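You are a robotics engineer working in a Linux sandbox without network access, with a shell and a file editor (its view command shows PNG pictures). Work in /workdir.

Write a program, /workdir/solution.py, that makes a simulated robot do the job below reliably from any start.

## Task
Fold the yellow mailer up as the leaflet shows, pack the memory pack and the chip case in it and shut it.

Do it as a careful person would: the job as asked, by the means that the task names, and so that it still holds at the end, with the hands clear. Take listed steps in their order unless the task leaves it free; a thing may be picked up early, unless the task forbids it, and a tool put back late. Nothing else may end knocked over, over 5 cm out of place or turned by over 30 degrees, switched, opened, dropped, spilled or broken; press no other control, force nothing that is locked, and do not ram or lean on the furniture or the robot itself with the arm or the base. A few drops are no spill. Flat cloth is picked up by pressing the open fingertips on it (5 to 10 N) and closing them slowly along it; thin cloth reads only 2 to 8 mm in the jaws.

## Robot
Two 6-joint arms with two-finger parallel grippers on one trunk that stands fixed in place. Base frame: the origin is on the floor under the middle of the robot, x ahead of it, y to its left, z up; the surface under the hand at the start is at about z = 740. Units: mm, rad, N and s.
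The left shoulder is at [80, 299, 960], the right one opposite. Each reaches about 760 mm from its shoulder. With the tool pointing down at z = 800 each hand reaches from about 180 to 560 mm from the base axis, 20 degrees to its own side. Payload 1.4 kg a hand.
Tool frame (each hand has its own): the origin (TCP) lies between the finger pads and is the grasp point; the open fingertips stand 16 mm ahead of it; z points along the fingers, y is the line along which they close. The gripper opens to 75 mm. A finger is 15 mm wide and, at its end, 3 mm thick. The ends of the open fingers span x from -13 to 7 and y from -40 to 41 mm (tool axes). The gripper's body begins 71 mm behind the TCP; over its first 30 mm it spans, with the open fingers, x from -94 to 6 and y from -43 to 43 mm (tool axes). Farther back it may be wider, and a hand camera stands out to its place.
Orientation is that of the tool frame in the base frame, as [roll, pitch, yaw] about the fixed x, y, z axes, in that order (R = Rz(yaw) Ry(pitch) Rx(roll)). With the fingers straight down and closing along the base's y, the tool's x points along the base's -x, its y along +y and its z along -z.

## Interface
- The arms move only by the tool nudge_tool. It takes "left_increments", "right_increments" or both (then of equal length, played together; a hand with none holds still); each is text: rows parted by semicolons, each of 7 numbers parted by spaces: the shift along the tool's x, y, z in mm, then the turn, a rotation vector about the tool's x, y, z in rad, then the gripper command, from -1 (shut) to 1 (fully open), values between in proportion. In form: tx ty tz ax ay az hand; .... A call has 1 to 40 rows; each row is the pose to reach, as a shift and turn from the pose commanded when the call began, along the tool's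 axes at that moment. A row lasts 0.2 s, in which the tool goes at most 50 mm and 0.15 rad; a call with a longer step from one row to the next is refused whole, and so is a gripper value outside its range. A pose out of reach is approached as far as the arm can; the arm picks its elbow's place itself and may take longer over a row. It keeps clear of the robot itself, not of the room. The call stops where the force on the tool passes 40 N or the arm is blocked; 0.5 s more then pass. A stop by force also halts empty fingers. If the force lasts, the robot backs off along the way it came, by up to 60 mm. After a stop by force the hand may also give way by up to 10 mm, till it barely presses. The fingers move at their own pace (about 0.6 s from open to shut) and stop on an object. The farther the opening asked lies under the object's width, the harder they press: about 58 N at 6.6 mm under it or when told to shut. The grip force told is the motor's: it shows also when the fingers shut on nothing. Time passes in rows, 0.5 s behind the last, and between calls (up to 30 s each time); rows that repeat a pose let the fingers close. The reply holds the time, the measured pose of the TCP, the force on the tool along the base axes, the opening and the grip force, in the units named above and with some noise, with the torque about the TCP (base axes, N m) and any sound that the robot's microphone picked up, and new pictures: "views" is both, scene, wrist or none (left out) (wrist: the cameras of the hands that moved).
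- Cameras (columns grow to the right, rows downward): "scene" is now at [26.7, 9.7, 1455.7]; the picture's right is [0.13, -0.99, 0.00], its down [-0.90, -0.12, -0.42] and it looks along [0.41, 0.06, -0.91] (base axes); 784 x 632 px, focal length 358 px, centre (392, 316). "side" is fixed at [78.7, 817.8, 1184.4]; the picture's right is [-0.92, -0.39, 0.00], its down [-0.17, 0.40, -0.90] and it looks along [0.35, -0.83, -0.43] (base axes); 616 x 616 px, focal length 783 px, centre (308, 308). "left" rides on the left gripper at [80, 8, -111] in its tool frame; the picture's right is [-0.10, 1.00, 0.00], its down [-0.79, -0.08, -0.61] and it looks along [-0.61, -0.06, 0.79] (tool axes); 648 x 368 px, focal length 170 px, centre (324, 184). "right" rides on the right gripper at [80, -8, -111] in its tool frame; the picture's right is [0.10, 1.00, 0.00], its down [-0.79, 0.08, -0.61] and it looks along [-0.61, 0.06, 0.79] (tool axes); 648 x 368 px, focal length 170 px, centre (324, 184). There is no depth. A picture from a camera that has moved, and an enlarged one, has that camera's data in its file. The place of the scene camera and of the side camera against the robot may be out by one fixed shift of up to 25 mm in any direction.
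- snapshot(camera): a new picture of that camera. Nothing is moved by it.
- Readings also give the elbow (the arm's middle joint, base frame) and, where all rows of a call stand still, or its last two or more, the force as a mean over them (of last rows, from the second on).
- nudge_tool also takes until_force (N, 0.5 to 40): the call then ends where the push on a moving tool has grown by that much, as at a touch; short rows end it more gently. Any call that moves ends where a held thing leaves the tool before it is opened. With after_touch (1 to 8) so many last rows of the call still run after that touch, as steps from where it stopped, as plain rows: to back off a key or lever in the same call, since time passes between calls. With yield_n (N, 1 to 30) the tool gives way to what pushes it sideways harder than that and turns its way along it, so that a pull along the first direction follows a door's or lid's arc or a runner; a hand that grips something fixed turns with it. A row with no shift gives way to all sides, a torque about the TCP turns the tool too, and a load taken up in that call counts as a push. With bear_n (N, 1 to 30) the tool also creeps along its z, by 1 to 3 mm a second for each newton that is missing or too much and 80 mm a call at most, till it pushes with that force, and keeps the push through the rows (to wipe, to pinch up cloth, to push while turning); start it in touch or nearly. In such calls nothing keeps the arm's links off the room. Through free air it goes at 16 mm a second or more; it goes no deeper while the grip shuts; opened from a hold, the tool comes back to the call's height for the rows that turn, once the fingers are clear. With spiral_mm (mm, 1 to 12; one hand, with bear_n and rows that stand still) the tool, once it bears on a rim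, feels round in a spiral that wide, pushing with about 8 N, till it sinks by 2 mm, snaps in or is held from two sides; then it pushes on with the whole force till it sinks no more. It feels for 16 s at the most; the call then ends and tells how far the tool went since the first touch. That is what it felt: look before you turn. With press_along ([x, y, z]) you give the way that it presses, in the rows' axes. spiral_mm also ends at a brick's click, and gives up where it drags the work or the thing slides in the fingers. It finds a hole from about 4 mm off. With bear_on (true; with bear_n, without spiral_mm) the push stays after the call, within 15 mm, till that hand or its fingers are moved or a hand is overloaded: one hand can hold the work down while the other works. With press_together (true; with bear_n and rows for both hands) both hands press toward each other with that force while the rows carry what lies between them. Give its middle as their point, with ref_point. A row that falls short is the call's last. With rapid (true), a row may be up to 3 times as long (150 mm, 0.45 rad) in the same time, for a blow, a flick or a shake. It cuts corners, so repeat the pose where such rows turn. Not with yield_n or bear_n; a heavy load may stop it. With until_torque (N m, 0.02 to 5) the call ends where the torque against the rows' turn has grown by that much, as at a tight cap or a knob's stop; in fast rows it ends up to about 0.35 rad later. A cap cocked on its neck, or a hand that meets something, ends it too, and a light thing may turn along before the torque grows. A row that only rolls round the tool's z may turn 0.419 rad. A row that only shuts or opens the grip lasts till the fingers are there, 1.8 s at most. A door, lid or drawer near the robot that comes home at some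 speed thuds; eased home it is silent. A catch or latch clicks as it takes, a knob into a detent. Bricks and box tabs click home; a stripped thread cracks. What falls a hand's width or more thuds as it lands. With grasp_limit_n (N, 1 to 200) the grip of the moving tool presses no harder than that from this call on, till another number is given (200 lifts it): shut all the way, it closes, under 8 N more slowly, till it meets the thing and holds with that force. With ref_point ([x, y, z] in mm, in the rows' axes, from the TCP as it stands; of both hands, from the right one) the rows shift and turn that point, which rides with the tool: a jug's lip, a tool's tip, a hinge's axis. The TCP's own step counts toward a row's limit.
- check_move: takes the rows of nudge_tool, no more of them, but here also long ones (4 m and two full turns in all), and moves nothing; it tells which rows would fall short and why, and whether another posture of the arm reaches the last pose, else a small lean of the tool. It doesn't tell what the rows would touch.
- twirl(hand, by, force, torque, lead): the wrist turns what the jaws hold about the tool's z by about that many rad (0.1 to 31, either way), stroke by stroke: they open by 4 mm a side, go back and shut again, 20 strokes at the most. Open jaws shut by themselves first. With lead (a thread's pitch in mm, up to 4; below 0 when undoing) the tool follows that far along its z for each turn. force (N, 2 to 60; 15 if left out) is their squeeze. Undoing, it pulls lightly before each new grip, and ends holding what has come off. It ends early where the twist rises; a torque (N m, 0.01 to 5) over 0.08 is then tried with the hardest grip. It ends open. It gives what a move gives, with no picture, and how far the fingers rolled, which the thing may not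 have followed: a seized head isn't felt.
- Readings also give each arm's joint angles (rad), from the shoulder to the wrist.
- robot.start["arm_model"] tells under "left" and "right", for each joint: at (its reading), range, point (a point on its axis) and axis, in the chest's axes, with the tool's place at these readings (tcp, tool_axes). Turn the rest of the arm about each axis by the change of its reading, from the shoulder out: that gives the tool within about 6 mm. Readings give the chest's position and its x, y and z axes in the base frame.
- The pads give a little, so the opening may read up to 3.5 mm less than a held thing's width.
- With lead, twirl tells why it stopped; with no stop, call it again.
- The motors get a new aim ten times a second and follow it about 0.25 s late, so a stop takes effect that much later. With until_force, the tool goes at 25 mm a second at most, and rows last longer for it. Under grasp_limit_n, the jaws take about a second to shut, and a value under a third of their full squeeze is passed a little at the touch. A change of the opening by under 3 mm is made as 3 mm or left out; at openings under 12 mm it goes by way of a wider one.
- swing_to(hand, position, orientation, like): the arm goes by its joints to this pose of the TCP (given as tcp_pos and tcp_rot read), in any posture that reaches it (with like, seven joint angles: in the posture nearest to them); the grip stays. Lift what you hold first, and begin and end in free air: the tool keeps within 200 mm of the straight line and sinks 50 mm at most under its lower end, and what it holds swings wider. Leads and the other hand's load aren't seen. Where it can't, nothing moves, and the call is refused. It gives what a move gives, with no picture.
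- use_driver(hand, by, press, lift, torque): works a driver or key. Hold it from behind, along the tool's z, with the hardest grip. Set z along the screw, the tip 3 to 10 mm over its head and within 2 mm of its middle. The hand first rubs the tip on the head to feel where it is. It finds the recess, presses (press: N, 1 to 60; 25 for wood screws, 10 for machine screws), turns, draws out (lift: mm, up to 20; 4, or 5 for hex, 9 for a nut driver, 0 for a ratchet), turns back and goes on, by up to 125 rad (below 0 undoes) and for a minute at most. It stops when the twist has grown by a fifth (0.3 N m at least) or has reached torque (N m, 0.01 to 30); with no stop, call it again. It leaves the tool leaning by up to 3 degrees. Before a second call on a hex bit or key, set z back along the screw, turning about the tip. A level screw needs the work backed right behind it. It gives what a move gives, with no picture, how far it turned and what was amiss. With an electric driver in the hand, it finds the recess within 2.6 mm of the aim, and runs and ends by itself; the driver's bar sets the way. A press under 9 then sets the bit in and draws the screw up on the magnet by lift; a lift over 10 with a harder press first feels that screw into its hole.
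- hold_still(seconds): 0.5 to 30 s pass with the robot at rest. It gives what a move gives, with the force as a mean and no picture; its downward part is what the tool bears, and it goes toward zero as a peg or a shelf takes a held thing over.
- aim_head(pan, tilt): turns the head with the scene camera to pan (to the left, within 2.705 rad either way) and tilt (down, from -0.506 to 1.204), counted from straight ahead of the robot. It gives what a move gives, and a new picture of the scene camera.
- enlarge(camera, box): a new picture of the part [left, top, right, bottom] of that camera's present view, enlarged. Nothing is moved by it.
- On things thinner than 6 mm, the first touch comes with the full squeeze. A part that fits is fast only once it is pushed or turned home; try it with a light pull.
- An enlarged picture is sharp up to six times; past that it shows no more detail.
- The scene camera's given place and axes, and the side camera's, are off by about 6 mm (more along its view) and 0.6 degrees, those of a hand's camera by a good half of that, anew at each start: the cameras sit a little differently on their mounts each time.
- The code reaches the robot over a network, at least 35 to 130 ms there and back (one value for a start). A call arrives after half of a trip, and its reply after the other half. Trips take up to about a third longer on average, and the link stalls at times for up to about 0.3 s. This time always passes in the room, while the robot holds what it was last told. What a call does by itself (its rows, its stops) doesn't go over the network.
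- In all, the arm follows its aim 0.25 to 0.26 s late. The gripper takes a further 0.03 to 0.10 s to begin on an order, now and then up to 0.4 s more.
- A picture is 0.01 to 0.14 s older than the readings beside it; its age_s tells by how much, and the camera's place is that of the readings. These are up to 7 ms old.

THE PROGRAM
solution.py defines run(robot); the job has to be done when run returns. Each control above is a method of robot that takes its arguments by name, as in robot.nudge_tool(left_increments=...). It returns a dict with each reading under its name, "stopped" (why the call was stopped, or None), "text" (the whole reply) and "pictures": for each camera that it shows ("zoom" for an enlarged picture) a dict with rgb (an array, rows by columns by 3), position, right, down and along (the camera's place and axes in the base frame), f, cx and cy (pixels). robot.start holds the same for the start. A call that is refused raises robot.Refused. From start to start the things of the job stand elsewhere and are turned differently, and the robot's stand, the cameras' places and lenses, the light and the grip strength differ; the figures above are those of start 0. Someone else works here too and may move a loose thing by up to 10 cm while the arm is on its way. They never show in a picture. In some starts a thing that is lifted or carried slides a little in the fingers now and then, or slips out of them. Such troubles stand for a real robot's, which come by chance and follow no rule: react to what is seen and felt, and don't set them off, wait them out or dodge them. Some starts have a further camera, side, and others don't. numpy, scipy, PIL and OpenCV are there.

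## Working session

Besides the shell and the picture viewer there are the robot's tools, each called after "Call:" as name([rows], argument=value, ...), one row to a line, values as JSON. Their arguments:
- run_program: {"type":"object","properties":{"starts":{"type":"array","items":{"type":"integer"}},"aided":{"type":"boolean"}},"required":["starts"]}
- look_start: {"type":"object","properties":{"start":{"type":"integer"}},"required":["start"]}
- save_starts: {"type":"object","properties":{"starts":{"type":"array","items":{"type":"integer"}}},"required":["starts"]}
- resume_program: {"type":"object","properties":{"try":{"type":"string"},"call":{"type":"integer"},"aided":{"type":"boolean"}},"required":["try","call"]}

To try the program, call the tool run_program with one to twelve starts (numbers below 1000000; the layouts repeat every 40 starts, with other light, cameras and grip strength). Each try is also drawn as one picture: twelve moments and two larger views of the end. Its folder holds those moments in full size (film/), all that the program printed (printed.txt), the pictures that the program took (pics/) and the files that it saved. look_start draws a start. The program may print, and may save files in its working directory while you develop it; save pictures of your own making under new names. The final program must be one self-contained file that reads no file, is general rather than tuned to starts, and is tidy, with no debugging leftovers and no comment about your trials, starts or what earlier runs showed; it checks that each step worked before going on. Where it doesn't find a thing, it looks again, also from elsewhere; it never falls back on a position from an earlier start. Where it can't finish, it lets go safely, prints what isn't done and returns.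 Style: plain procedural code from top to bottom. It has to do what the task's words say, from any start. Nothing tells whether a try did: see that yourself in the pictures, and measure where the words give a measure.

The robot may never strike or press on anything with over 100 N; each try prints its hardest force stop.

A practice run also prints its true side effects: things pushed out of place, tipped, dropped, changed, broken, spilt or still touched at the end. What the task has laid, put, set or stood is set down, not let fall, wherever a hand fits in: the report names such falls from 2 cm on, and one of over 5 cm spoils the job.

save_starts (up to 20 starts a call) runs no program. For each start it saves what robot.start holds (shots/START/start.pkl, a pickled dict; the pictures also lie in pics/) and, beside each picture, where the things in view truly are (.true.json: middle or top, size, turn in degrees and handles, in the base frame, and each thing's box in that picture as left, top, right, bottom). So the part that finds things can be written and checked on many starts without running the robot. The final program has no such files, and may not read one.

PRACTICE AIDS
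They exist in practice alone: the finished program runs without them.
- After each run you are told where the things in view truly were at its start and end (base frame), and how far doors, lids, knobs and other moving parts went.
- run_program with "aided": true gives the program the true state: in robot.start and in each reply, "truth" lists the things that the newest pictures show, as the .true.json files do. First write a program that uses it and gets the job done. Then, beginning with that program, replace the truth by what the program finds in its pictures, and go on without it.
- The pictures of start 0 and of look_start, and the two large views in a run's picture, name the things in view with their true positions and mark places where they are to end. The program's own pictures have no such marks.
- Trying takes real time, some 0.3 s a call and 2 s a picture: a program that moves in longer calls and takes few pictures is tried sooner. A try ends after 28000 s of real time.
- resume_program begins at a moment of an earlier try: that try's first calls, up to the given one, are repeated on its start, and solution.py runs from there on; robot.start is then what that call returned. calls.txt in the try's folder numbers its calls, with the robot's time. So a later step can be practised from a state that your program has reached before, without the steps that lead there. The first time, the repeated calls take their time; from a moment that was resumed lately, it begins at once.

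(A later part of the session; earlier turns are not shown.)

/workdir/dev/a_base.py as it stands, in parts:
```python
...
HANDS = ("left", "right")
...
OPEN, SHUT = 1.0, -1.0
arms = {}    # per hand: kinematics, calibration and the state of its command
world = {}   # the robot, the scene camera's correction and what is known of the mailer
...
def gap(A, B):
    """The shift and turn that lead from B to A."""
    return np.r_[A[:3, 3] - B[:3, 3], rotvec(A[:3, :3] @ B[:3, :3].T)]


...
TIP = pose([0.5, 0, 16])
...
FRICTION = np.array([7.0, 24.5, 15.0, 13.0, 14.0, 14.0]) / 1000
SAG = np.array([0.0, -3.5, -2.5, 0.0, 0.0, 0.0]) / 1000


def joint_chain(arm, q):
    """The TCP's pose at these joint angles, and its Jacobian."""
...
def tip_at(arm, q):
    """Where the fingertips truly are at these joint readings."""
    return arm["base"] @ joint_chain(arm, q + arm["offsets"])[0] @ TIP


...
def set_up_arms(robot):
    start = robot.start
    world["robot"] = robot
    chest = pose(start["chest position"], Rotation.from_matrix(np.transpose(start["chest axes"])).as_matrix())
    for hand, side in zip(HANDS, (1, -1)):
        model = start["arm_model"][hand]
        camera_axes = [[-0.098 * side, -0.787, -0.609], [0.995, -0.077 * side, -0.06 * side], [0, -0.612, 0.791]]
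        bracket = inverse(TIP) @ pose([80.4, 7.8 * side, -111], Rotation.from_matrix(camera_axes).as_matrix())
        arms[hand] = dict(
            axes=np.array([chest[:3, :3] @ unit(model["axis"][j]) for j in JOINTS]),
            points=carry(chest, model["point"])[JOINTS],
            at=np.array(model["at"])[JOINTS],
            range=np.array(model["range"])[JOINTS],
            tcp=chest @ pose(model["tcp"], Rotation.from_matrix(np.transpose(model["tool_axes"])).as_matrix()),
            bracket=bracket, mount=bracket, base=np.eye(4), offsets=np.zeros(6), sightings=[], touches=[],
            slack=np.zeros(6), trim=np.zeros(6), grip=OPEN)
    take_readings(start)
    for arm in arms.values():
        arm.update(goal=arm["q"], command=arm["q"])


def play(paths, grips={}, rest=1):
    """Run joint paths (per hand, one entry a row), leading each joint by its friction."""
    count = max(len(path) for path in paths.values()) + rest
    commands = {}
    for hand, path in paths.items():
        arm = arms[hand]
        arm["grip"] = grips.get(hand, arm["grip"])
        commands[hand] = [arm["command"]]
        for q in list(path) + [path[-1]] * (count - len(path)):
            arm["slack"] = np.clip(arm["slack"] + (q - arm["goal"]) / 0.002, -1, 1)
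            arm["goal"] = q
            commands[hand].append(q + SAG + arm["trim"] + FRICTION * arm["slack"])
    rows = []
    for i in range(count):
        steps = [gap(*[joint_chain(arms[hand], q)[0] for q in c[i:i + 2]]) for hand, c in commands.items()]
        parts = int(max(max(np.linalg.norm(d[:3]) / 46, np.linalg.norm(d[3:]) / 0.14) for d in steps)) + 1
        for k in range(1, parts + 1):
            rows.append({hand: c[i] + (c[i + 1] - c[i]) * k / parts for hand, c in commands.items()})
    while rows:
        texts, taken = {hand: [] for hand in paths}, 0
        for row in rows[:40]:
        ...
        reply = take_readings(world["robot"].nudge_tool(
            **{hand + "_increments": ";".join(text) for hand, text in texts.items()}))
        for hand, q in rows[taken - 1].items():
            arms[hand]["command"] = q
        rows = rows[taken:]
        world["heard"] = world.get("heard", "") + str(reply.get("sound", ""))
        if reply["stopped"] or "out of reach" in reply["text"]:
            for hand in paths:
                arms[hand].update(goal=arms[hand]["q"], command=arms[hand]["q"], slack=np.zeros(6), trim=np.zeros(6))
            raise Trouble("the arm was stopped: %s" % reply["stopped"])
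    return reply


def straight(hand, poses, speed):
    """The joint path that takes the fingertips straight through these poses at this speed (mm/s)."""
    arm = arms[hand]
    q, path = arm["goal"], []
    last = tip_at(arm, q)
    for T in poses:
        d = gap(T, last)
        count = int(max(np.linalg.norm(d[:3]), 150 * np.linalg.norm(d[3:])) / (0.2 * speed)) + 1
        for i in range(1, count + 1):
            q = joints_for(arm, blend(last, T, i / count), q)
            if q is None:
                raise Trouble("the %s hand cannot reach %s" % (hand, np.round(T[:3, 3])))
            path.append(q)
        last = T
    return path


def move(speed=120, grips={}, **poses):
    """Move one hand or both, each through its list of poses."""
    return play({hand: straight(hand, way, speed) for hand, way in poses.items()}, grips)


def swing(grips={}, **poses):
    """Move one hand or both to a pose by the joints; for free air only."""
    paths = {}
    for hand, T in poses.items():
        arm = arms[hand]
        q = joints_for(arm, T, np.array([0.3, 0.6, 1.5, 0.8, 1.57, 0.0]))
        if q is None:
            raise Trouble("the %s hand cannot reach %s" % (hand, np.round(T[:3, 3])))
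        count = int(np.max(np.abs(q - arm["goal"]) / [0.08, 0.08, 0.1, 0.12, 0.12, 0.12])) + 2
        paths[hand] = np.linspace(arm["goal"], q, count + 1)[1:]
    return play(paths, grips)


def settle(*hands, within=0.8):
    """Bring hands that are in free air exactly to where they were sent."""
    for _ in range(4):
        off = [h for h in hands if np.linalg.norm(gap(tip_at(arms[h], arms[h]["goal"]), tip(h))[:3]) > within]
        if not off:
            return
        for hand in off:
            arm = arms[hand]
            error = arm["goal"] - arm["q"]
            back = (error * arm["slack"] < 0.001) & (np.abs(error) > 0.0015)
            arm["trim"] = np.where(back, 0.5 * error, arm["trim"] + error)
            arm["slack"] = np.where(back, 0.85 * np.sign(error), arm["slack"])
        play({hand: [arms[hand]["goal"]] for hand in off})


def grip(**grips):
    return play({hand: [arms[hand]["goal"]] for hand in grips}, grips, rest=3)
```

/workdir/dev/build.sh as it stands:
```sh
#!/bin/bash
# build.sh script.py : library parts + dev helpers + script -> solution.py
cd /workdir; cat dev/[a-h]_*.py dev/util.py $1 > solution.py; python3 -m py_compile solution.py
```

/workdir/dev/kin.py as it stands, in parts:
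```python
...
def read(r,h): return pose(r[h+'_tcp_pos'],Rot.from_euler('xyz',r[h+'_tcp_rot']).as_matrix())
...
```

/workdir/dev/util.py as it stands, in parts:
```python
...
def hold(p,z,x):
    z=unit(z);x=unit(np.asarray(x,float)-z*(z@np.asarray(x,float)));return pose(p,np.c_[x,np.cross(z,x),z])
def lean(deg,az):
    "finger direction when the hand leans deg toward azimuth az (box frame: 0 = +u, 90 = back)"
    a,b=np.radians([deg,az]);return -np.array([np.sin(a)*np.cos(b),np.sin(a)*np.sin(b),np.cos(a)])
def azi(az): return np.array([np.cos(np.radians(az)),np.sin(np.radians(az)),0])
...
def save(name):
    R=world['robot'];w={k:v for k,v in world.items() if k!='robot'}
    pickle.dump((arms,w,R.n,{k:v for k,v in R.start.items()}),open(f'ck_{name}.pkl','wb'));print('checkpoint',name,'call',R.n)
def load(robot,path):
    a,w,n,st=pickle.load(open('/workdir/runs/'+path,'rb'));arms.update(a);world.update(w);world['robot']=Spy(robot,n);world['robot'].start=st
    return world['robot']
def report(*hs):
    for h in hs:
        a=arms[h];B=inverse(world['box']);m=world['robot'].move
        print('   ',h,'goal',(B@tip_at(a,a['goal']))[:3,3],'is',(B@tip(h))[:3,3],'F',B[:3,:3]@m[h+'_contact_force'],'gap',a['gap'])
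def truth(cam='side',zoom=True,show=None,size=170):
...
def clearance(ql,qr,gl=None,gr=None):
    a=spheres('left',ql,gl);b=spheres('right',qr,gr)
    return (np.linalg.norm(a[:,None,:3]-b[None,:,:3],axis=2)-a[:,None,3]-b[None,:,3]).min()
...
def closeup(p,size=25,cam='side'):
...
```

```bash
cd /workdir && cat > dev/lib.py <<'E'
import glob as _g
for _f in sorted(_g.glob('/workdir/dev/[a-h]_*.py'))+['/workdir/dev/util.py']: exec(open(_f).read())
E
cat > /tmp/k.py <<'E'
exec(open('/workdir/dev/lib.py').read())
A,D=pickle.load(open('runs/019_start3/D.pkl','rb'));np.set_printoptions(precision=2)
for h,c,q,F,M,g in D:
    if h=='left':
        J=joint_chain(A[h],q)[1];t=J[:3].T@F/1000+J[3:].T@M
        print(np.round((c-q)*1000),F,M,-t)
E
python3 /tmp/k.py
```

```text
[  5.  17.  13. -21.  12.  11.] [0.4, 0.3, 2.2] [-0.02, 0.11, -0.1] [ 0.04  0.58  0.29 -0.15  0.06  0.11]
[  5.  29.  18. -37.  13.  11.] [1.3, 0.9, 7.1] [0.03, -0.1, -0.05] [ 0.39  2.27  1.31 -0.11 -0.06  0.08]
[  5.  -7.  28. -35.  12.  11.] [5.9, -1.4, 2.6] [-0.05, 0.1, -0.06] [ 0.49  1.88  2.74  1.21 -0.01 -0.05]
[ 13.  32. -29. -45.  -2.  26.] [-6.3, 5.7, 5.2] [-0.07, -0.09, -0.03] [ 0.49 -0.03 -2.56 -2.12 -0.26  0.34]
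[-17. -15.  16. -51.  20. -22.] [5.0, -4.8, 1.8] [0.08, 0.02, 0.08] [-0.43  1.78  2.84  1.37  0.41 -0.33]
[-21.   9.  22. -54.  61. -22.] [2.9, -6.0, 5.8] [0.13, -0.09, 0.05] [-1.11  2.69  2.79  0.87  0.82 -0.35]
[  9. -14.  23.  14.  26.  11.] [6.4, -1.5, -0.6] [-0.07, 0.01, -0.07] [ 0.53  1.16  2.66  1.58 -0.15 -0.04]
[ 11.  37. -28. -46.  13.  17.] [-7.1, 5.9, 7.2] [-0.1, -0.13, -0.05] [ 0.41  0.43 -2.59 -2.37 -0.17  0.38]
[ -3. -17.   5.  21.  10. -10.] [5.3, -3.3, -2.0] [-0.08, -0.03, 0.07] [ 0.    0.47  2.14  1.62  0.15 -0.25]
[ -5.   9.  14. -24. -19. -10.] [0.2, -1.6, 2.4] [0.11, 0.1, 0.1] [-0.29  0.69  0.61  0.08  0.23 -0.15]
[ -2.  42.  21. -56. -14.  -7.] [-2.2, 1.6, 12.9] [0.15, -0.06, -0.02] [ 0.08  3.05  0.93 -0.47  0.21 -0.1 ]
[ 23.  62.  15. -74.   6.  10.] [-5.1, 6.9, 20.9] [0.04, -0.15, -0.16] [ 0.89  4.42  0.26 -1.38 -0.04 -0.05]
[ 18.  52. -12. -70.  -3.   0.] [-5.9, 6.9, 14.9] [-0.06, -0.24, -0.13] [ 0.8   2.73 -0.97 -1.65 -0.16 -0.06]
[ -7. -10.  16. -22. -17. -16.] [3.5, -1.7, 1.0] [0.14, 0.03, 0.07] [ 0.14  1.    1.82  0.87 -0.08  0.06]
[ -9.  40. -14.  -3.  43. -22.] [-7.1, -0.6, 9.6] [0.04, -0.19, 0.11] [-1.08  1.5  -1.15 -1.25  0.85 -0.36]
[ 15.  51.  25. -46.  34.   7.] [1.2, 4.6, 17.6] [0.03, -0.14, -0.18] [ 1.2   4.89  2.75  0.28 -0.14  0.23]
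[ -4.  51. -11. -16.  17. -29.] [-8.6, 1.1, 13.7] [0.06, -0.24, 0.11] [-0.85  2.28 -1.29 -1.6   0.78 -0.41]
[  3. -10. -28.  26.   9.   9.] [-0.9, 0.8, -4.5] [-0.11, -0.08, -0.07] [ 0.01 -1.34 -1.27 -0.25 -0.13  0.08]
[  8.  10.   6. -20.  11.  12.] [0.4, 0.4, 3.2] [-0.01, 0.11, -0.09] [0.07 0.82 0.56 0.1  0.04 0.06]
[  9.  55.  11. -60.  11.  13.] [-4.2, 4.9, 19.5] [0.0, 0.0, -0.05] [ 0.57  4.15  0.78 -0.48 -0.05  0.15]
[ -8.  57. -13. -79.   7.  -4.] [-11.6, 5.2, 19.5] [0.03, -0.23, 0.15] [-0.25  2.97 -2.11 -2.09  0.38  0.06]
[ 15.  69.  14. -89.  15.  39.] [-4.6, 6.4, 25.8] [0.06, -0.02, -0.13] [ 0.82  5.68  1.4  -0.53 -0.18  0.28]
[ -1.  13.  11. -40.  -2.   3.] [0.2, 0.0, 8.6] [0.07, 0.02, 0.01] [ 0.04  2.37  1.59  0.46  0.06 -0.05]
[ -8.  -3.  16.  -5.  -2. -12.] [1.8, -2.2, 2.0] [0.12, 0.06, 0.09] [-0.21  0.99  1.44  0.63  0.1  -0.17]
[ 13.  67. -20. -96.   6.  36.] [-10.5, 8.5, 22.7] [-0.01, -0.18, -0.08] [ 0.5   3.73 -1.84 -2.22 -0.12  0.41]
[  -3.   81.   15. -139.  -12.    5.] [-7.4, 3.4, 31.0] [0.2, -0.08, 0.2] [-0.04  6.92  1.75 -0.85  0.33 -0.11]
[ -0. -19.  14.  16.  -5.   9.] [4.0, -1.2, -2.7] [-0.01, -0.13, -0.03] [ 0.27  0.04  1.26  0.95 -0.23 -0.02]
```

```bash
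cd /workdir && cat > /tmp/k.py <<'E'
exec(open('/workdir/dev/lib.py').read())
A,D=pickle.load(open('runs/019_start3/D.pkl','rb'));np.set_printoptions(precision=2)
for H in HANDS:
  d=[x for x in D if x[0]==H];Js=[joint_chain(A[H],x[2])[1]*np.array([.001]*3+[1]*3)[:,None] for x in d]
  def res(x,full=False):
    K=x[:6];W=np.r_[1,1,1,x[8],x[8],x[8]];o=[]
    for (h,c,q,F,M,g),J in zip(d,Js):
        t=-K*(c-q-SAG)*W;Jw=J*W
        w=np.linalg.solve(Jw@Jw.T+np.diag([x[7]]*3+[x[6]]*3)**2,Jw@t);o.append(np.r_[w[:3]-F,(w[3:]-M)*5])
    return np.array(o) if full else np.ravel(o)
  r=least_squares(res,[80,80,80,10,10,10,1,.01,1],x_scale=[10,10,10,1,1,1,.1,.01,.1]);print(H,r.x,np.sqrt((res(r.x,1)**2).mean(0)))
E
python3 /tmp/k.py
```

```text
left [ 67.2   62.57 161.    18.14  10.62  29.9    3.2    0.     1.63] [1.96 0.96 1.54 0.25 0.75 0.34]
right [ 71.59  51.85 190.78  23.98   6.92  40.61   3.43  -0.04   1.41] [1.86 0.95 1.3  0.27 0.48 0.2 ]
```

```bash
cd /workdir && python3 - <<'E'
s=open('dev/a_base.py').read()
s=s.replace('''SAG = np.array([0.0, -3.5, -2.5, 0.0, 0.0, 0.0]) / 1000
''','''SAG = np.array([0.0, -3.5, -2.5, 0.0, 0.0, 0.0]) / 1000
STIFFNESS = np.array([80.0, 80.0, 80.0, 10.0, 10.0, 10.0]) * 1000    # N mm / rad
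NO_PUSH = np.zeros(3)
''')
s=s.replace('''slack=np.zeros(6), trim=np.zeros(6), grip=OPEN)''','''slack=np.zeros(6), trim=np.zeros(6), push=NO_PUSH, grip=OPEN)''')
s=s.replace('''        for q in list(path) + [path[-1]] * (count - len(path)):
            arm["slack"] = np.clip(arm["slack"] + (q - arm["goal"]) / 0.002, -1, 1)
            arm["goal"] = q
            commands[hand].append(q + SAG + arm["trim"] + FRICTION * arm["slack"])
''','''        for q, push in path + [path[-1]] * (count - len(path)):
            arm["slack"] = np.clip(arm["slack"] + (q - arm["goal"]) / 0.002, -1, 1)
            arm.update(goal=q, push=push)
            T, jacobian = joint_chain(arm, q + arm["offsets"])
            torque = jacobian.T @ np.r_[push, np.cross(T[:3, :3] @ TIP[:3, 3], push)]
            commands[hand].append(q + SAG + arm["trim"] + FRICTION * arm["slack"] + torque / STIFFNESS)
''')
s=s.replace('''slack=np.zeros(6), trim=np.zeros(6))
            raise''','''slack=np.zeros(6), trim=np.zeros(6), push=NO_PUSH)
            raise''')
s=s.replace('''    last = tip_at(arm, q)
    for T in poses:
        d = gap(T, last)
        count = int(max(np.linalg.norm(d[:3]), 150 * np.linalg.norm(d[3:])) / (0.2 * speed)) + 1
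''','''    last, last_push = tip_at(arm, q), arm["push"]
    for step in poses:
        T, push = step if isinstance(step, tuple) else (step, NO_PUSH)
        d = gap(T, last)
        length = max(np.linalg.norm(d[:3]), 150 * np.linalg.norm(d[3:]), 2 * np.linalg.norm(push - last_push))
        count = int(length / (0.2 * speed)) + 1
''')
s=s.replace('''            path.append(q)
        last = T
''','''            path.append((q, last_push + (push - last_push) * i / count))
        last, last_push = T, push
''')
s=s.replace('''paths[hand] = np.linspace(arm["goal"], q, count + 1)[1:]''','''paths[hand] = [(step, NO_PUSH) for step in np.linspace(arm["goal"], q, count + 1)[1:]]''')
s=s.replace('''play({hand: [arms[hand]["goal"]] for hand in off})''','''play({hand: [(arms[hand]["goal"], NO_PUSH)] for hand in off})''')
s=s.replace('''play({hand: [arms[hand]["goal"]] for hand in grips}, grips, rest=3)''','''play({hand: [(arms[hand]["goal"], arms[hand]["push"])] for hand in grips}, grips, rest=3)''')
open('dev/a_base.py','w').write(s)
s=open('dev/util.py').read()
s=s.replace("world['robot'].start=st\n","world['robot'].start=st\n    for a in arms.values(): a.setdefault('push',NO_PUSH)\n")
s+='''def fb(*f): return world['box'][:3,:3]@np.array(f,float)
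'''
open('dev/util.py','w').write(s)
E
cat > dev/x2.py <<'E'
def run(robot):
    robot=load(robot,'015_start3/ck_cal.pkl');B=world['box']
    L=lambda p:B@hold(p,lean(30,0),azi(-90))
    move(right=[L([0,10,40]),L([0,10,6])]);move(30,right=[L([0,10,2]),(L([0,10,2]),fb(0,0,-18))]);report('right')
    R=lambda v,z,ln=5:B@hold([-35,v,z],lean(ln,180),azi(180))
    move(left=[R(-119,60),R(-119,8)]);report('left')
    move(30,left=[(R(-119,-1.4),fb(0,0,-3))]);report('left')
    move(30,left=[(R(-113,-1.4),fb(0,2,-2)),(R(-113,-1.4),fb(0,7,-1))]);report('left');closeup([-45,-110,5],40)
    def arc(a,N=7,r=59,off=3): a=np.radians(a);return R(-51.5-r*np.cos(a)-off,r*np.sin(a)-1.4),fb(0,N*np.cos(a)+2*np.sin(a),-N*np.sin(a)+2*np.cos(a))
    for a in(3,6,10,15,20,30,40,50):
        move(30,left=[arc(a)]);report('left');closeup([-45,-100,15],40)
E
bash dev/build.sh dev/x2.py
```

```text
(no output)
```

Call:
resume_program(try="015_start3", call=53, aided=true)

```text
start 3: the program ran to its end; ended at 110 s after 23 calls; force stops 0; side effects: mailer is still touched; picture: runs/020_start3/film.png
truly, at the start (base frame, mm): yellow mailer middle [456.0, -36.0, 741.0], turned -83.0 degrees; memory pack middle [476.0, 263.0, 748.0], turned 97.0 degrees; yellow mailer inside top [460.0, -35.0, 743.0], turned -83.0 degrees; chip case middle [499.0, -374.0, 748.0], turned 36.0 degrees; yellow mailer left inner wall middle [434.0, 148.0, 741.0], turned to -0.0 degrees (shut 90.0, open 0.0); yellow mailer right inner wall middle [479.0, -220.0, 741.0], turned to -0.0 degrees (shut 90.0, open 0.0)
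truly, at the end (base frame, mm): yellow mailer middle [457.0, -36.0, 741.0], turned -83.0 degrees; memory pack middle [476.0, 263.0, 748.0], turned 97.0 degrees; yellow mailer inside top [461.0, -35.0, 743.0], turned -83.0 degrees; chip case middle [499.0, -374.0, 748.0], turned 36.0 degrees; yellow mailer front wall middle [377.0, -45.0, 742.0], turned to 0.3 degrees (shut 90.0, open 0.0); yellow mailer back wall middle [537.0, -26.0, 741.0], turned to 0.0 degrees (shut 90.0, open 0.0); yellow mailer left front ear middle [364.0, 64.0, 742.0], turned to 0.1 degrees (shut 90.0, open 0.0); yellow mailer right outer wall middle [471.0, -155.0, 742.0], turned to 0.2 degrees (shut 90.0, open 0.0); yellow mailer left outer wall middle [442.0, 84.0, 742.0], turned to 0.2 degrees (shut 90.0, open 0.0); yellow mailer right back ear middle [549.0, -135.0, 742.0], turned to 0.0 degrees (shut 90.0, open 0.0); yellow mailer right front ear middle [391.0, -154.0, 742.0], turned to 0.0 degrees (shut 90.0, open 0.0); yellow mailer left back ear middle [522.0, 83.0, 742.0], turned to 0.2 degrees (shut 90.0, open 0.0); yellow mailer left wall top middle [438.0, 117.0, 742.0], turned to 0.1 degrees (shut 90.0, open 0.0); yellow mailer right wall top middle [475.0, -188.0, 742.0], turned to 0.1 degrees (shut 90.0, open 0.0); yellow mailer lid middle [616.0, -16.0, 742.0], turned to -0.0 degrees (shut 90.0, open 0.0); yellow mailer left inner wall middle [434.0, 148.0, 742.0], turned to -0.0 degrees (shut 90.0, open 0.0)
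truly, parts that move: yellow mailer left inner wall turns from 90 (shut) to 0 (open) degrees: -0 at the start, -0 to -0 on the way, -0 at the end; yellow mailer right inner wall turns from 90 (shut) to 0 (open) degrees: -0 at the start, -0 to -0 on the way, -0 at the end; yellow mailer right outer wall turns from 90 (shut) to 0 (open) degrees: -0 at the start, -0 to 0.2 on the way, 0.2 at the end; yellow mailer left outer wall turns from 90 (shut) to 0 (open) degrees: -0 at the start, -0 to 0.2 on the way, 0.2 at the end; yellow mailer right wall top turns from 90 (shut) to 0 (open) degrees: 0.1 at the start, 0.1 to 0.1 on the way, 0.1 at the end; yellow mailer left wall top turns from 90 (shut) to 0 (open) degrees: 0.1 at the start, 0.1 to 0.1 on the way, 0.1 at the end; yellow mailer right front ear turns from 90 (shut) to 0 (open) degrees: 0 at the start, 0 to 0 on the way, 0 at the end; yellow mailer left front ear turns from 90 (shut) to 0 (open) degrees: 0.1 at the start, 0.1 to 0.1 on the way, 0.1 at the end
    right goal [ 0. 10.  2.] is [ 1.4  7.6 -0.9] F [ 0.9  3.2 21. ] gap 0.0
    left goal [ -35. -119.    8.] is [ -35.4 -121.1    7.3] F [0.  1.1 2.5] gap 0.0
    left goal [ -35.  -119.    -1.4] is [ -36.4 -121.6   -1.2] F [1.1 1.2 7.8] gap 0.0
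    left goal [ -35.  -113.    -1.4] is [ -36.3 -110.5   -0.9] F [ -7.3 -13.    2.7] gap 0.0
  Z60 
    left goal [ -35.  -113.4    1.7] is [ -35.9 -110.4    0.6] F [ 0.7 -7.  -5.9] gap 0.0
  Z62 fw=0.6
    left goal [ -35.  -113.2    4.8] is [ -35.8 -110.4    1.9] F [-0.5 -8.  -4.2] gap 0.0
  Z64 fw=1.9
    left goal [ -35.  -112.6    8.8] is [ -35.9 -109.9    4.3] F [ 0.9 -7.9 -5.3] gap 0.0
  Z66 fw=4.3
    left goal [ -35.  -111.5   13.9] is [ -35.8 -109.7    6.2] F [-0.4 -7.4 -5. ] gap 0.0
  Z68 fw=5.6
    left goal [ -35.  -109.9   18.8] is [-33.2 -65.   28.8] F [-0.7  0.3 -1.6] gap 0.0
  Z70 fw=0.3
    left goal [ -35.  -105.6   28.1] is [-28.4 -58.3  35.5] F [-2.  -2.7 -2.8] gap 0.0
  Z72 fw=0.3
    left goal [-35.  -99.7  36.5] is [-29.  -56.3  42.1] F [-0.2 -2.  -2.5] gap 0.0
  Z74 fw=0.3
    left goal [-35.  -92.4  43.8] is [-33.2 -55.5  40.8] F [-7.7 -6.6  1. ] gap 0.0
  Z76 fw=0.3
```

```bash
cd /workdir && cat > dev/x2.py <<'E'
def run(robot):
    robot=load(robot,'015_start3/ck_cal.pkl');B=world['box']
    L=lambda p:B@hold(p,lean(20,0),azi(-90))
    move(right=[L([0,-75,40]),L([0,-75,6])]);move(30,right=[L([0,-75,2]),(L([0,-75,2]),fb(0,0,-18))]);report('right')
    R=lambda u,z,ln=0:B@hold([-u,-75,z],lean(ln,180),azi(-90))
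    move(left=[R(145,60),R(145,8)]);report('left')
    move(30,left=[(R(145,-1.4),fb(0,0,-2))]);report('left')
    move(30,left=[(R(137,-1.4),fb(2,0,-2)),(R(137,-1.4),fb(6,0,-1))]);report('left');closeup([-110,-75,15],40)
    def arc(a,N=6,r=47,off=3): a=np.radians(a);return R(87.5+r*np.cos(a)+off,r*np.sin(a)-1.4),fb(N*np.cos(a)+np.sin(a),0,-N*np.sin(a)+np.cos(a))
    for a in(5,10,20,30,40):
        move(30,left=[arc(a)]);report('left');closeup([-110,-75,15],40)
    move(30,left=[arc(40)[0],arc(40,r=60)[0]]);closeup([-110,-75,15],40)
    robot.hold_still(seconds=10);closeup([-110,-75,15],40)
    save('a')
E
bash dev/build.sh dev/x2.py
```

```text
(no output)
```

Call:
resume_program(try="015_start3", call=53, aided=true)

```text
start 3: the program ran to its end; ended at 116 s after 21 calls; force stops 0; side effects: mailer front is still touched; picture: runs/021_start3/film.png
truly, at the start (base frame, mm): yellow mailer middle [456.0, -36.0, 741.0], turned -83.0 degrees; memory pack middle [476.0, 263.0, 748.0], turned 97.0 degrees; yellow mailer inside top [460.0, -35.0, 743.0], turned -83.0 degrees; chip case middle [499.0, -374.0, 748.0], turned 36.0 degrees; yellow mailer left inner wall middle [434.0, 148.0, 741.0], turned to -0.0 degrees (shut 90.0, open 0.0); yellow mailer right inner wall middle [479.0, -220.0, 741.0], turned to -0.0 degrees (shut 90.0, open 0.0)
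truly, at the end (base frame, mm): yellow mailer middle [457.0, -36.0, 742.0], turned -83.0 degrees; memory pack middle [476.0, 263.0, 748.0], turned 97.0 degrees; yellow mailer inside top [460.0, -35.0, 743.0], turned -83.0 degrees; chip case middle [499.0, -374.0, 748.0], turned 36.0 degrees; yellow mailer front wall middle [376.0, -46.0, 741.0], turned to 0.0 degrees (shut 90.0, open 0.0); yellow mailer left front ear middle [364.0, 63.0, 746.0], turned to 10.5 degrees (shut 90.0, open 0.0); yellow mailer left wall top middle [438.0, 117.0, 742.0], turned to 0.1 degrees (shut 90.0, open 0.0); yellow mailer left outer wall middle [442.0, 84.0, 742.0], turned to 0.0 degrees (shut 90.0, open 0.0); yellow mailer left inner wall middle [434.0, 148.0, 742.0], turned to -0.0 degrees (shut 90.0, open 0.0); yellow mailer right front ear middle [391.0, -155.0, 741.0], turned to 0.0 degrees (shut 90.0, open 0.0); yellow mailer right outer wall middle [471.0, -155.0, 742.0], turned to 0.0 degrees (shut 90.0, open 0.0); yellow mailer back wall middle [537.0, -26.0, 742.0], turned to -0.0 degrees (shut 90.0, open 0.0); yellow mailer left back ear middle [522.0, 83.0, 742.0], turned to 0.2 degrees (shut 90.0, open 0.0); yellow mailer right wall top middle [475.0, -188.0, 742.0], turned to 0.1 degrees (shut 90.0, open 0.0); yellow mailer right back ear middle [549.0, -135.0, 742.0], turned to 0.0 degrees (shut 90.0, open 0.0); yellow mailer right inner wall middle [479.0, -220.0, 742.0], turned to -0.0 degrees (shut 90.0, open 0.0)
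truly, parts that move: yellow mailer left inner wall turns from 90 (shut) to 0 (open) degrees: -0 at the start, -0 to -0 on the way, -0 at the end; yellow mailer right inner wall turns from 90 (shut) to 0 (open) degrees: -0 at the start, -0 to -0 on the way, -0 at the end; yellow mailer right outer wall turns from 90 (shut) to 0 (open) degrees: -0 at the start, -0 to -0 on the way, 0 at the end; yellow mailer left outer wall turns from 90 (shut) to 0 (open) degrees: -0 at the start, -0 to -0 on the way, 0 at the end; yellow mailer right wall top turns from 90 (shut) to 0 (open) degrees: 0.1 at the start, 0.1 to 0.1 on the way, 0.1 at the end; yellow mailer left wall top turns from 90 (shut) to 0 (open) degrees: 0.1 at the start, 0.1 to 0.1 on the way, 0.1 at the end; yellow mailer right front ear turns from 90 (shut) to 0 (open) degrees: 0 at the start, 0 to 0 on the way, 0 at the end; yellow mailer left front ear turns from 90 (shut) to 0 (open) degrees: 0.1 at the start, 0 to 31.1 on the way, 10.5 at the end
    right goal [  0. -75.   2.] is [  1.  -76.2  -0.3] F [ 1.2  0.6 21.2] gap 0.0
    left goal [-145.  -75.    8.] is [-145.3  -76.4    6.9] F [-1.   1.1  2.6] gap 0.0
    left goal [-145.   -75.    -1.4] is [-145.9  -77.    -2. ] F [0.2 2.1 8. ] gap 0.0
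    left goal [-137.   -75.    -1.4] is [-134.3  -77.3   -1.5] F [-9.8 -5.8  3.5] gap 0.0
  Z60 
    left goal [-137.3  -75.     2.7] is [-133.6  -77.     2.3] F [-6.1  0.5 -4.1] gap 0.0
  Z62 lfe=3.8
    left goal [-136.8  -75.     6.8] is [-133.3  -77.4    4.4] F [-7.   0.1 -3.6] gap 0.0
  Z64 lfe=6.1
    left goal [-134.7  -75.    14.7] is [-132.6  -77.1    9.2] F [-5.5 -0.7 -5.8] gap 0.0
  Z66 lfe=12.6
    left goal [-131.2  -75.    22.1] is [-130.7  -77.4   15.5] F [-6.4 -0.6 -3.6] gap 0.0
  Z68 lfe=20.3
    left goal [-126.5  -75.    28.8] is [-127.4  -77.2   23.5] F [-6.5 -0.9 -2.5] gap 0.0
  Z70 lfe=31.1
  Z72 lfe=10.5
  Z74 lfe=10.5
checkpoint a call 74
```

```bash
cd /workdir && cat > dev/x2.py <<'E'
def run(robot):
    robot=load(robot,'021_start3/ck_a.pkl');B=world['box']
    R=lambda u,z,ln=0:B@hold([-u,-75,z],lean(ln,180),azi(-90))
    move(left=[R(150,30,35),R(145,5,35)])
    move(30,left=[(R(142,0,35),fb(0,0,-2)),(R(128,0,35),fb(1,0,-1))]);report('left');closeup([-110,-75,15],40)
    def arc(a,r=36,off=5): ln=max(35-a/2,-5);a=np.radians(a);return R(87.5+r*np.cos(a)+off*np.sin(a),r*np.sin(a)-off*np.cos(a),ln)
    last=15
    for a in(50,70,90,110,130,150):
        move(60,left=[arc(b) for b in np.linspace(last,a,5)]);report('left');closeup([-110,-75,15],40)
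        last=max(15,a-60)
        move(60,left=[arc(b) for b in np.linspace(a,last,5)]);closeup([-110,-75,15],40)
    robot.hold_still(seconds=30);closeup([-110,-75,15],40)
    save('a')
E
bash dev/build.sh dev/x2.py
```

```text
(no output)
```

Call:
resume_program(try="021_start3", call=74, aided=true)

```text
start 3: the program ran to its end; ended at 181 s after 29 calls; force stops 0; side effects: mailer front is still touched; mailer left front ear is still touched; picture: runs/022_start3/film.png
truly, at the start (base frame, mm): yellow mailer middle [456.0, -36.0, 741.0], turned -83.0 degrees; memory pack middle [476.0, 263.0, 748.0], turned 97.0 degrees; yellow mailer inside top [460.0, -35.0, 743.0], turned -83.0 degrees; chip case middle [499.0, -374.0, 748.0], turned 36.0 degrees; yellow mailer left inner wall middle [434.0, 148.0, 741.0], turned to -0.0 degrees (shut 90.0, open 0.0); yellow mailer right inner wall middle [479.0, -220.0, 741.0], turned to -0.0 degrees (shut 90.0, open 0.0)
truly, at the end (base frame, mm): yellow mailer middle [457.0, -36.0, 742.0], turned -83.0 degrees; memory pack middle [476.0, 263.0, 748.0], turned 97.0 degrees; yellow mailer inside top [460.0, -35.0, 743.0], turned -83.0 degrees; chip case middle [499.0, -374.0, 748.0], turned 36.0 degrees; yellow mailer front wall middle [376.0, -46.0, 741.0], turned to 0.0 degrees (shut 90.0, open 0.0); yellow mailer left front ear middle [367.0, 43.0, 764.0], turned to 85.6 degrees (shut 90.0, open 0.0); yellow mailer left outer wall middle [442.0, 84.0, 742.0], turned to 0.0 degrees (shut 90.0, open 0.0); yellow mailer right front ear middle [391.0, -155.0, 741.0], turned to 0.0 degrees (shut 90.0, open 0.0); yellow mailer left wall top middle [438.0, 117.0, 742.0], turned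 to 0.1 degrees (shut 90.0, open 0.0); yellow mailer left inner wall middle [434.0, 148.0, 742.0], turned to -0.0 degrees (shut 90.0, open 0.0); yellow mailer right outer wall middle [471.0, -155.0, 742.0], turned to 0.0 degrees (shut 90.0, open 0.0); yellow mailer back wall middle [537.0, -26.0, 742.0], turned to -0.0 degrees (shut 90.0, open 0.0); yellow mailer left back ear middle [522.0, 83.0, 742.0], turned to 0.1 degrees (shut 90.0, open 0.0); yellow mailer right wall top middle [475.0, -188.0, 742.0], turned to 0.1 degrees (shut 90.0, open 0.0); yellow mailer right back ear middle [549.0, -135.0, 742.0], turned to -0.0 degrees (shut 90.0, open 0.0); yellow mailer right inner wall middle [479.0, -220.0, 742.0], turned to -0.0 degrees (shut 90.0, open 0.0)
truly, parts that move: yellow mailer left inner wall turns from 90 (shut) to 0 (open) degrees: -0 at the start, -0 to -0 on the way, -0 at the end; yellow mailer right inner wall turns from 90 (shut) to 0 (open) degrees: -0 at the start, -0 to -0 on the way, -0 at the end; yellow mailer right outer wall turns from 90 (shut) to 0 (open) degrees: -0 at the start, -0 to -0 on the way, 0 at the end; yellow mailer left outer wall turns from 90 (shut) to 0 (open) degrees: -0 at the start, -0 to -0 on the way, 0 at the end; yellow mailer right wall top turns from 90 (shut) to 0 (open) degrees: 0.1 at the start, 0.1 to 0.1 on the way, 0.1 at the end; yellow mailer left wall top turns from 90 (shut) to 0 (open) degrees: 0.1 at the start, 0.1 to 0.1 on the way, 0.1 at the end; yellow mailer right front ear turns from 90 (shut) to 0 (open) degrees: 0 at the start, 0 to 0 on the way, 0 at the end; yellow mailer left front ear turns from 90 (shut) to 0 (open) degrees: 0.1 at the start, 0 to 117.5 on the way, 85.6 at the end
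    left goal [-128.  -75.   -0.] is [-132.1  -72.8   -0.8] F [-5.3 -4.7  5.5] gap 0.0
  Z77 lfe=10.5
    left goal [-114.5  -75.    24.4] is [-123.5  -73.1   23.8] F [-6.8 -5.6  1.8] gap 0.0
  Z79 lfe=43.1
  Z81 lfe=9.5
    left goal [-104.5  -75.    32.1] is [-117.   -80.2   32.5] F [-8.3 -6.5  2. ] gap 0.0
  Z83 lfe=55.7
  Z85 lfe=12
    left goal [-92.5 -75.   36. ] is [-97.4 -80.3  39.8] F [-8.7 -7.1  2.4] gap 0.0
  Z87 lfe=83.2
  Z89 lfe=41.4
    left goal [-79.9 -75.   35.5] is [-85.3 -75.7  34.6] F [-9.  -7.4  0.9] gap 0.0
  Z91 lfe=100.6
  Z93 lfe=53.1
   call 94 ['the left forearm leant on something, up to 5 N']
    left goal [-68.2 -75.   30.8] is [-78.9 -75.2  34.9] F [-9.4 -6.9  1.8] gap 0.0
  Z95 lfe=106.7
  Z97 lfe=69.6
   call 98 ['the left forearm leant on something, up to 8 N']
    left goal [-58.8 -75.   22.3] is [-71.7 -75.3  33.8] F [-12.3  -9.1   4. ] gap 0.0
  Z99 lfe=117.5
   call 100 ['the left forearm leant on something, up to 7 N']
  Z101 lfe=86.5
  Z103 lfe=85.6
checkpoint a call 103
```

```bash
cd /workdir
python3 - <<'E'
s=open('dev/util.py').read()
s=s.replace("""'F',B[:3,:3]@m[h+'_contact_force'],'gap',a['gap'])""","""'F',B[:3,:3]@m[h+'_contact_force'],'f',B[:3,:3]@felt(h),'gap',a['gap'],'clr %d'%clearance(arms['left']['q'],arms['right']['q']))""")
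s+='''def felt(h):
    a=arms[h];T,J=joint_chain(a,a['q']+a['offsets']);r=T[:3,:3]@TIP[:3,3];Jt=J[:3]+np.cross(J[3:].T,r).T
    e=(a['command']-a['q']-SAG-0.7*FRICTION*a['slack'])/FRICTION
    return np.linalg.lstsq(Jt.T/(STIFFNESS*FRICTION)[:,None],e,rcond=None)[0]
'''
open('dev/util.py','w').write(s)
E
cat > dev/x2.py <<'E'
def run(robot):
    robot=load(robot,'015_start3/ck_cal.pkl');B=world['box']
    L=lambda p:B@hold(p,lean(35,0),azi(-90))
    move(right=[L([10,35,40]),L([10,35,6])]);move(30,right=[L([10,35,2]),(L([10,35,2]),fb(0,0,-20))]);report('right')
    R=lambda v,z,ln=0:B@hold([-45,v,z],lean(ln,180),azi(180))
    for N in(4,10):
        move(left=[R(-119,60),R(-119,8)])
        move(30,left=[(R(-119,-1.4),fb(0,0,-2))])
        move(30,left=[(R(-113,-1.4),fb(0,2,-2)),(R(-112,-1.4),fb(0,N,-1))]);report('left')
        def arc(a,r=59,off=2): a=np.radians(a);return R(-51.5-r*np.cos(a)-off,r*np.sin(a)-1.4),fb(0,N*np.cos(a)+np.sin(a),-N*np.sin(a)+np.cos(a))
        for a in(5,10,15,20,30,40,50):
            move(30,left=[arc(a)]);report('left');closeup([-45,-100,15],40)
            if robot.truth['front wall']['now']<1.5 and a>5: break
        else: break
        move(left=[R(-100,60)])
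E
bash dev/build.sh dev/x2.py
```

```text
(no output)
```

Call:
resume_program(try="015_start3", call=53, aided=true)

```text
start 3: the program crashed; ended at 110 s after 18 calls; force stops 1, the hardest at 40 N; side effects: mailer is still touched; picture: runs/023_start3/film.png
truly, at the start (base frame, mm): yellow mailer middle [456.0, -36.0, 741.0], turned -83.0 degrees; memory pack middle [476.0, 263.0, 748.0], turned 97.0 degrees; yellow mailer inside top [460.0, -35.0, 743.0], turned -83.0 degrees; chip case middle [499.0, -374.0, 748.0], turned 36.0 degrees; yellow mailer left inner wall middle [434.0, 148.0, 741.0], turned to -0.0 degrees (shut 90.0, open 0.0); yellow mailer right inner wall middle [479.0, -220.0, 741.0], turned to -0.0 degrees (shut 90.0, open 0.0)
truly, at the end (base frame, mm): yellow mailer middle [461.0, -35.0, 742.0], turned -85.0 degrees; memory pack middle [476.0, 263.0, 748.0], turned 97.0 degrees; yellow mailer inside top [465.0, -34.0, 743.0], turned -85.0 degrees; chip case middle [499.0, -374.0, 748.0], turned 36.0 degrees; yellow mailer back wall middle [542.0, -27.0, 742.0], turned to 0.1 degrees (shut 90.0, open 0.0); yellow mailer front wall middle [380.0, -42.0, 742.0], turned to 0.3 degrees (shut 90.0, open 0.0); yellow mailer left front ear middle [371.0, 68.0, 742.0], turned to 0.2 degrees (shut 90.0, open 0.0); yellow mailer right back ear middle [550.0, -137.0, 742.0], turned to 0.0 degrees (shut 90.0, open 0.0); yellow mailer right outer wall middle [472.0, -155.0, 742.0], turned to 0.7 degrees (shut 90.0, open 0.0); yellow mailer lid middle [620.0, -20.0, 742.0], turned to -0.2 degrees (shut 90.0, open 0.0); yellow mailer left outer wall middle [450.0, 85.0, 742.0], turned to 0.2 degrees (shut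 90.0, open 0.0); yellow mailer right wall top middle [474.0, -187.0, 742.0], turned to 0.0 degrees (shut 90.0, open 0.0); yellow mailer left back ear middle [530.0, 82.0, 742.0], turned to 0.3 degrees (shut 90.0, open 0.0); yellow mailer right front ear middle [391.0, -151.0, 742.0], turned to 0.0 degrees (shut 90.0, open 0.0); yellow mailer right lid wing middle [630.0, -121.0, 742.0], turned to -0.0 degrees (shut 90.0, open 0.0); yellow mailer left wall top middle [447.0, 118.0, 742.0], turned to 0.1 degrees (shut 90.0, open 0.0)
truly, parts that move: yellow mailer left inner wall turns from 90 (shut) to 0 (open) degrees: -0 at the start, -0 to -0 on the way, -0 at the end; yellow mailer right inner wall turns from 90 (shut) to 0 (open) degrees: -0 at the start, -0 to -0 on the way, -0 at the end; yellow mailer right outer wall turns from 90 (shut) to 0 (open) degrees: -0 at the start, -0 to 0.7 on the way, 0.7 at the end; yellow mailer left outer wall turns from 90 (shut) to 0 (open) degrees: -0 at the start, -0 to 0.2 on the way, 0.2 at the end; yellow mailer right wall top turns from 90 (shut) to 0 (open) degrees: 0.1 at the start, 0 to 0.1 on the way, 0 at the end; yellow mailer left wall top turns from 90 (shut) to 0 (open) degrees: 0.1 at the start, 0.1 to 0.1 on the way, 0.1 at the end; yellow mailer right front ear turns from 90 (shut) to 0 (open) degrees: 0 at the start, 0 to 0 on the way, 0 at the end; yellow mailer left front ear turns from 90 (shut) to 0 (open) degrees: 0.1 at the start, 0.1 to 0.2 on the way, 0.2 at the end
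    right goal [10. 35.  2.] is [12.8 31.4 -1.7] F [ 1.6  1.9 22.9] f [ -0.4   0.2 -19. ] gap 0.0 clr 156
    left goal [ -45.  -112.    -1.4] is [ -45.8 -111.3   -1.3] F [ -8.  -11.3   2.9] f [-0.2  3.9 -1.1] gap 0.0 clr 29
    left goal [ -45.  -112.3    3.7] is [ -45.4 -111.1    0.7] F [-2.1 -4.8 -4.5] f [-0.   3.7  3. ] gap 0.0 clr 30
  Z61 fw=1.1 row=0.3
    left goal [ -45.  -111.6    8.8] is [ -45.7 -110.9    2.7] F [-0.1 -4.9 -5.5] f [-0.1  3.7  3.5] gap 0.0 clr 32
  Z63 fw=3 row=0.3
    left goal [ -45.  -110.5   13.9] is [ -45.5 -110.6    5.4] F [ 0.6 -4.7 -7.1] f [-0.2  3.6  4.1] gap 0.0 clr 34
  Z65 fw=5.7 row=0.3
    left goal [ -45.  -108.9   18.8] is [-46.2 -85.4  22.3] F [-1.5 -1.6 -2.6] f [0.6 0.3 2. ] gap 0.0 clr 38
  Z67 fw=0.4 row=0.3
   call 71 ['stops so far: 1, the hardest at 40 N', 'stopped in row 6 (right hand): the force on the tool passed its limit at 40 N (the readings are from after the stop); the commanded pose is now the measured one']
Traceback (most recent call last):
  File "solution.py", line 500, in run
    move(30,left=[(R(-113,-1.4),fb(0,2,-2)),(R(-112,-1.4),fb(0,N,-1))]);report('left')
    ~~~~^^^^^^^^^^^^^^^^^^^^^^^^^^^^^^^^^^^^^^^^^^^^^^^^^^^^^^^^^^^^^^^
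  File "solution.py", line 229, in move
    return play({hand: straight(hand, way, speed) for hand, way in poses.items()}, grips)
  File "solution.py", line 204, in play
    raise Trouble("the arm was stopped: %s" % reply["stopped"])
<run_path>.Trouble: the arm was stopped: stopped in row 6 (right hand): the force on the tool passed its limit at 40 N (the readings are from after the stop); the commanded pose is now the measured one
```

```bash
cd /workdir && cat > dev/x2.py <<'E'
def run(robot):
    robot=load(robot,'021_start3/ck_a.pkl');B=world['box']
    L=lambda p:B@hold(p,lean(30,0),azi(-90))
    move(right=[L([0,-75,20]),L([50,30,20]),L([50,30,6])]);move(30,right=[L([50,30,2]),(L([50,30,2]),fb(0,0,-15))]);report('right')
    R=lambda u,v,z,ln=35,az=-130:B@hold([-u,v,z],lean(ln,az),azi(az+90))
    move(left=[R(150,-110,40),R(135,-112,5)])
    move(30,left=[(R(135,-112,0),fb(0,0,-2)),(R(120,-92,0),fb(0,0,-1))]);report('left');closeup([-100,-80,15],50)
    for u,v,z in((110,-94,4),(100,-96,8),(90,-97,12),(75,-97,14)):
        move(30,left=[R(u,v,z)]);report('left');closeup([-100,-80,15],50)
    save('a')
    def arc(a,r=46,off=5): ln=max(35-a/2,0);a=np.radians(a);return B@hold([-70,-51.5-r*np.cos(a)-off*np.sin(a),r*np.sin(a)-off*np.cos(a)],lean(ln,-90),azi(0))
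    last=25
    for a in(40,60,90,110,130,150):
        move(60,left=[arc(b) for b in np.linspace(last,a,5)]);report('left');closeup([-60,-60,25],60)
        last=max(15,a-70)
        move(60,left=[arc(b) for b in np.linspace(a,last,5)]);closeup([-60,-60,25],60)
E
bash dev/build.sh dev/x2.py
```

```text
(no output)
```

Call:
resume_program(try="021_start3", call=74, aided=true)

```text
start 3: the program crashed; ended at 127 s after 4 calls; force stops 1, the hardest at 47 N; side effects: mailer is still touched; picture: runs/024_start3/film.png
truly, at the start (base frame, mm): yellow mailer middle [456.0, -36.0, 741.0], turned -83.0 degrees; memory pack middle [476.0, 263.0, 748.0], turned 97.0 degrees; yellow mailer inside top [460.0, -35.0, 743.0], turned -83.0 degrees; chip case middle [499.0, -374.0, 748.0], turned 36.0 degrees; yellow mailer left inner wall middle [434.0, 148.0, 741.0], turned to -0.0 degrees (shut 90.0, open 0.0); yellow mailer right inner wall middle [479.0, -220.0, 741.0], turned to -0.0 degrees (shut 90.0, open 0.0)
truly, at the end (base frame, mm): yellow mailer middle [456.0, -36.0, 741.0], turned -83.0 degrees; memory pack middle [476.0, 263.0, 748.0], turned 97.0 degrees; yellow mailer inside top [460.0, -36.0, 743.0], turned -83.0 degrees; chip case middle [499.0, -374.0, 748.0], turned 36.0 degrees; yellow mailer left front ear middle [363.0, 62.0, 746.0], turned to 10.5 degrees (shut 90.0, open 0.0); yellow mailer right outer wall middle [471.0, -156.0, 742.0], turned to 0.0 degrees (shut 90.0, open 0.0); yellow mailer right back ear middle [549.0, -135.0, 742.0], turned to 0.0 degrees (shut 90.0, open 0.0); yellow mailer back wall middle [536.0, -26.0, 742.0], turned to 0.0 degrees (shut 90.0, open 0.0); yellow mailer right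 wall top middle [475.0, -189.0, 742.0], turned to 0.1 degrees (shut 90.0, open 0.0); yellow mailer left wall top middle [437.0, 116.0, 742.0], turned to 0.1 degrees (shut 90.0, open 0.0); yellow mailer left outer wall middle [441.0, 83.0, 742.0], turned to 0.0 degrees (shut 90.0, open 0.0); yellow mailer left inner wall middle [433.0, 148.0, 742.0], turned to -0.0 degrees (shut 90.0, open 0.0); yellow mailer right front ear middle [391.0, -155.0, 742.0], turned to 0.0 degrees (shut 90.0, open 0.0); yellow mailer front wall middle [376.0, -46.0, 742.0], turned to 0.0 degrees (shut 90.0, open 0.0); yellow mailer right inner wall middle [479.0, -220.0, 742.0], turned to -0.0 degrees (shut 90.0, open 0.0); yellow mailer right lid wing middle [628.0, -116.0, 742.0], turned to 0.0 degrees (shut 90.0, open 0.0)
truly, parts that move: yellow mailer left inner wall turns from 90 (shut) to 0 (open) degrees: -0 at the start, -0 to -0 on the way, -0 at the end; yellow mailer right inner wall turns from 90 (shut) to 0 (open) degrees: -0 at the start, -0 to -0 on the way, -0 at the end; yellow mailer front wall turns from 90 (shut) to 0 (open) degrees: 0 at the start, 0 to 0 on the way, 0 at the end; yellow mailer left front ear turns from 90 (shut) to 0 (open) degrees: 10.5 at the start, 10.5 to 10.5 on the way, 10.5 at the end; yellow mailer left wall top turns from 90 (shut) to 0 (open) degrees: 0.1 at the start, 0.1 to 0.1 on the way, 0.1 at the end; yellow mailer left outer wall turns from 90 (shut) to 0 (open) degrees: 0 at the start, 0 to 0 on the way, 0 at the end; yellow mailer right front ear turns from 90 (shut) to 0 (open) degrees: 0 at the start, 0 to 0 on the way, 0 at the end; yellow mailer right outer wall turns from 90 (shut) to 0 (open) degrees: 0 at the start, 0 to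 0 on the way, 0 at the end
    right goal [50. 30.  2.] is [53.7 29.4 -0.4] F [ 1.4 -0.6 17.6] f [ -0.3  -0.5 -14.7] gap 0.0 clr 166
   call 78 ['stops so far: 1, the hardest at 47 N', 'stopped in row 7 (left hand): the force on the tool passed its limit at 47 N (the readings are from after the stop); the commanded pose is now the measured one']
Traceback (most recent call last):
  File "solution.py", line 498, in run
    move(30,left=[(R(135,-112,0),fb(0,0,-2)),(R(120,-92,0),fb(0,0,-1))]);report('left');closeup([-100,-80,15],50)
    ~~~~^^^^^^^^^^^^^^^^^^^^^^^^^^^^^^^^^^^^^^^^^^^^^^^^^^^^^^^^^^^^^^^^
  File "solution.py", line 229, in move
    return play({hand: straight(hand, way, speed) for hand, way in poses.items()}, grips)
  File "solution.py", line 204, in play
    raise Trouble("the arm was stopped: %s" % reply["stopped"])
<run_path>.Trouble: the arm was stopped: stopped in row 7 (left hand): the force on the tool passed its limit at 47 N (the readings are from after the stop); the commanded pose is now the measured one
```

```bash
cd /workdir && cat > dev/x2.py <<'E'
def run(robot):
    robot=load(robot,'021_start3/ck_a.pkl');B=world['box']
    L=lambda p:B@hold(p,lean(20,0),azi(-90))
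    move(right=[L([0,-75,20]),L([55,-85,20]),L([55,-85,6])]);move(30,right=[L([55,-85,2]),(L([55,-85,2]),fb(0,0,-15))]);report('right')
    R=lambda u,z,ln=0:B@hold([-u,-75,z],lean(ln,180),azi(-90))
    Z=lambda:closeup([-110,-75,15],40)
    def edge(a,N=5,r=47,off=2,up=1): a=np.radians(a);return R(87.5+r*np.cos(a)+off,r*np.sin(a)-1.4),fb(N*np.cos(a)+up*np.sin(a),0,-N*np.sin(a)+up*np.cos(a))
    move(left=[R(150,20),R(145,2)])
    move(40,left=[R(137,3),(R(135,3),fb(2,0,0)),(R(128,22),fb(2,0,1)),(R(118,28),fb(1,0,1))]);report('left');Z()
    move(left=[R(150,28)]);Z()
    def arc(a,r=33,off=4,ln=10): a=np.radians(a);return R(87.5+r*np.cos(a)+off*np.sin(a),r*np.sin(a)-off*np.cos(a),ln)
    for a in(70,90,110,130,150,170):
        e=robot.truth['left front ear']['now']
        move(left=[R(150,20,10),R(145,max(2,47*np.sin(np.radians(e))-12),10)])
        move(40,left=[arc(b) for b in np.linspace(max(e+15,50),a,5)]);report('left');Z()
        if a==90: robot.hold_still(seconds=30);Z()
        move(60,left=[arc(b) for b in np.linspace(a,50,4)]+[R(155,25,10)]);Z()
        if a==90: robot.hold_still(seconds=30);Z()
    save('a')
E
bash dev/build.sh dev/x2.py
```

```text
(no output)
```

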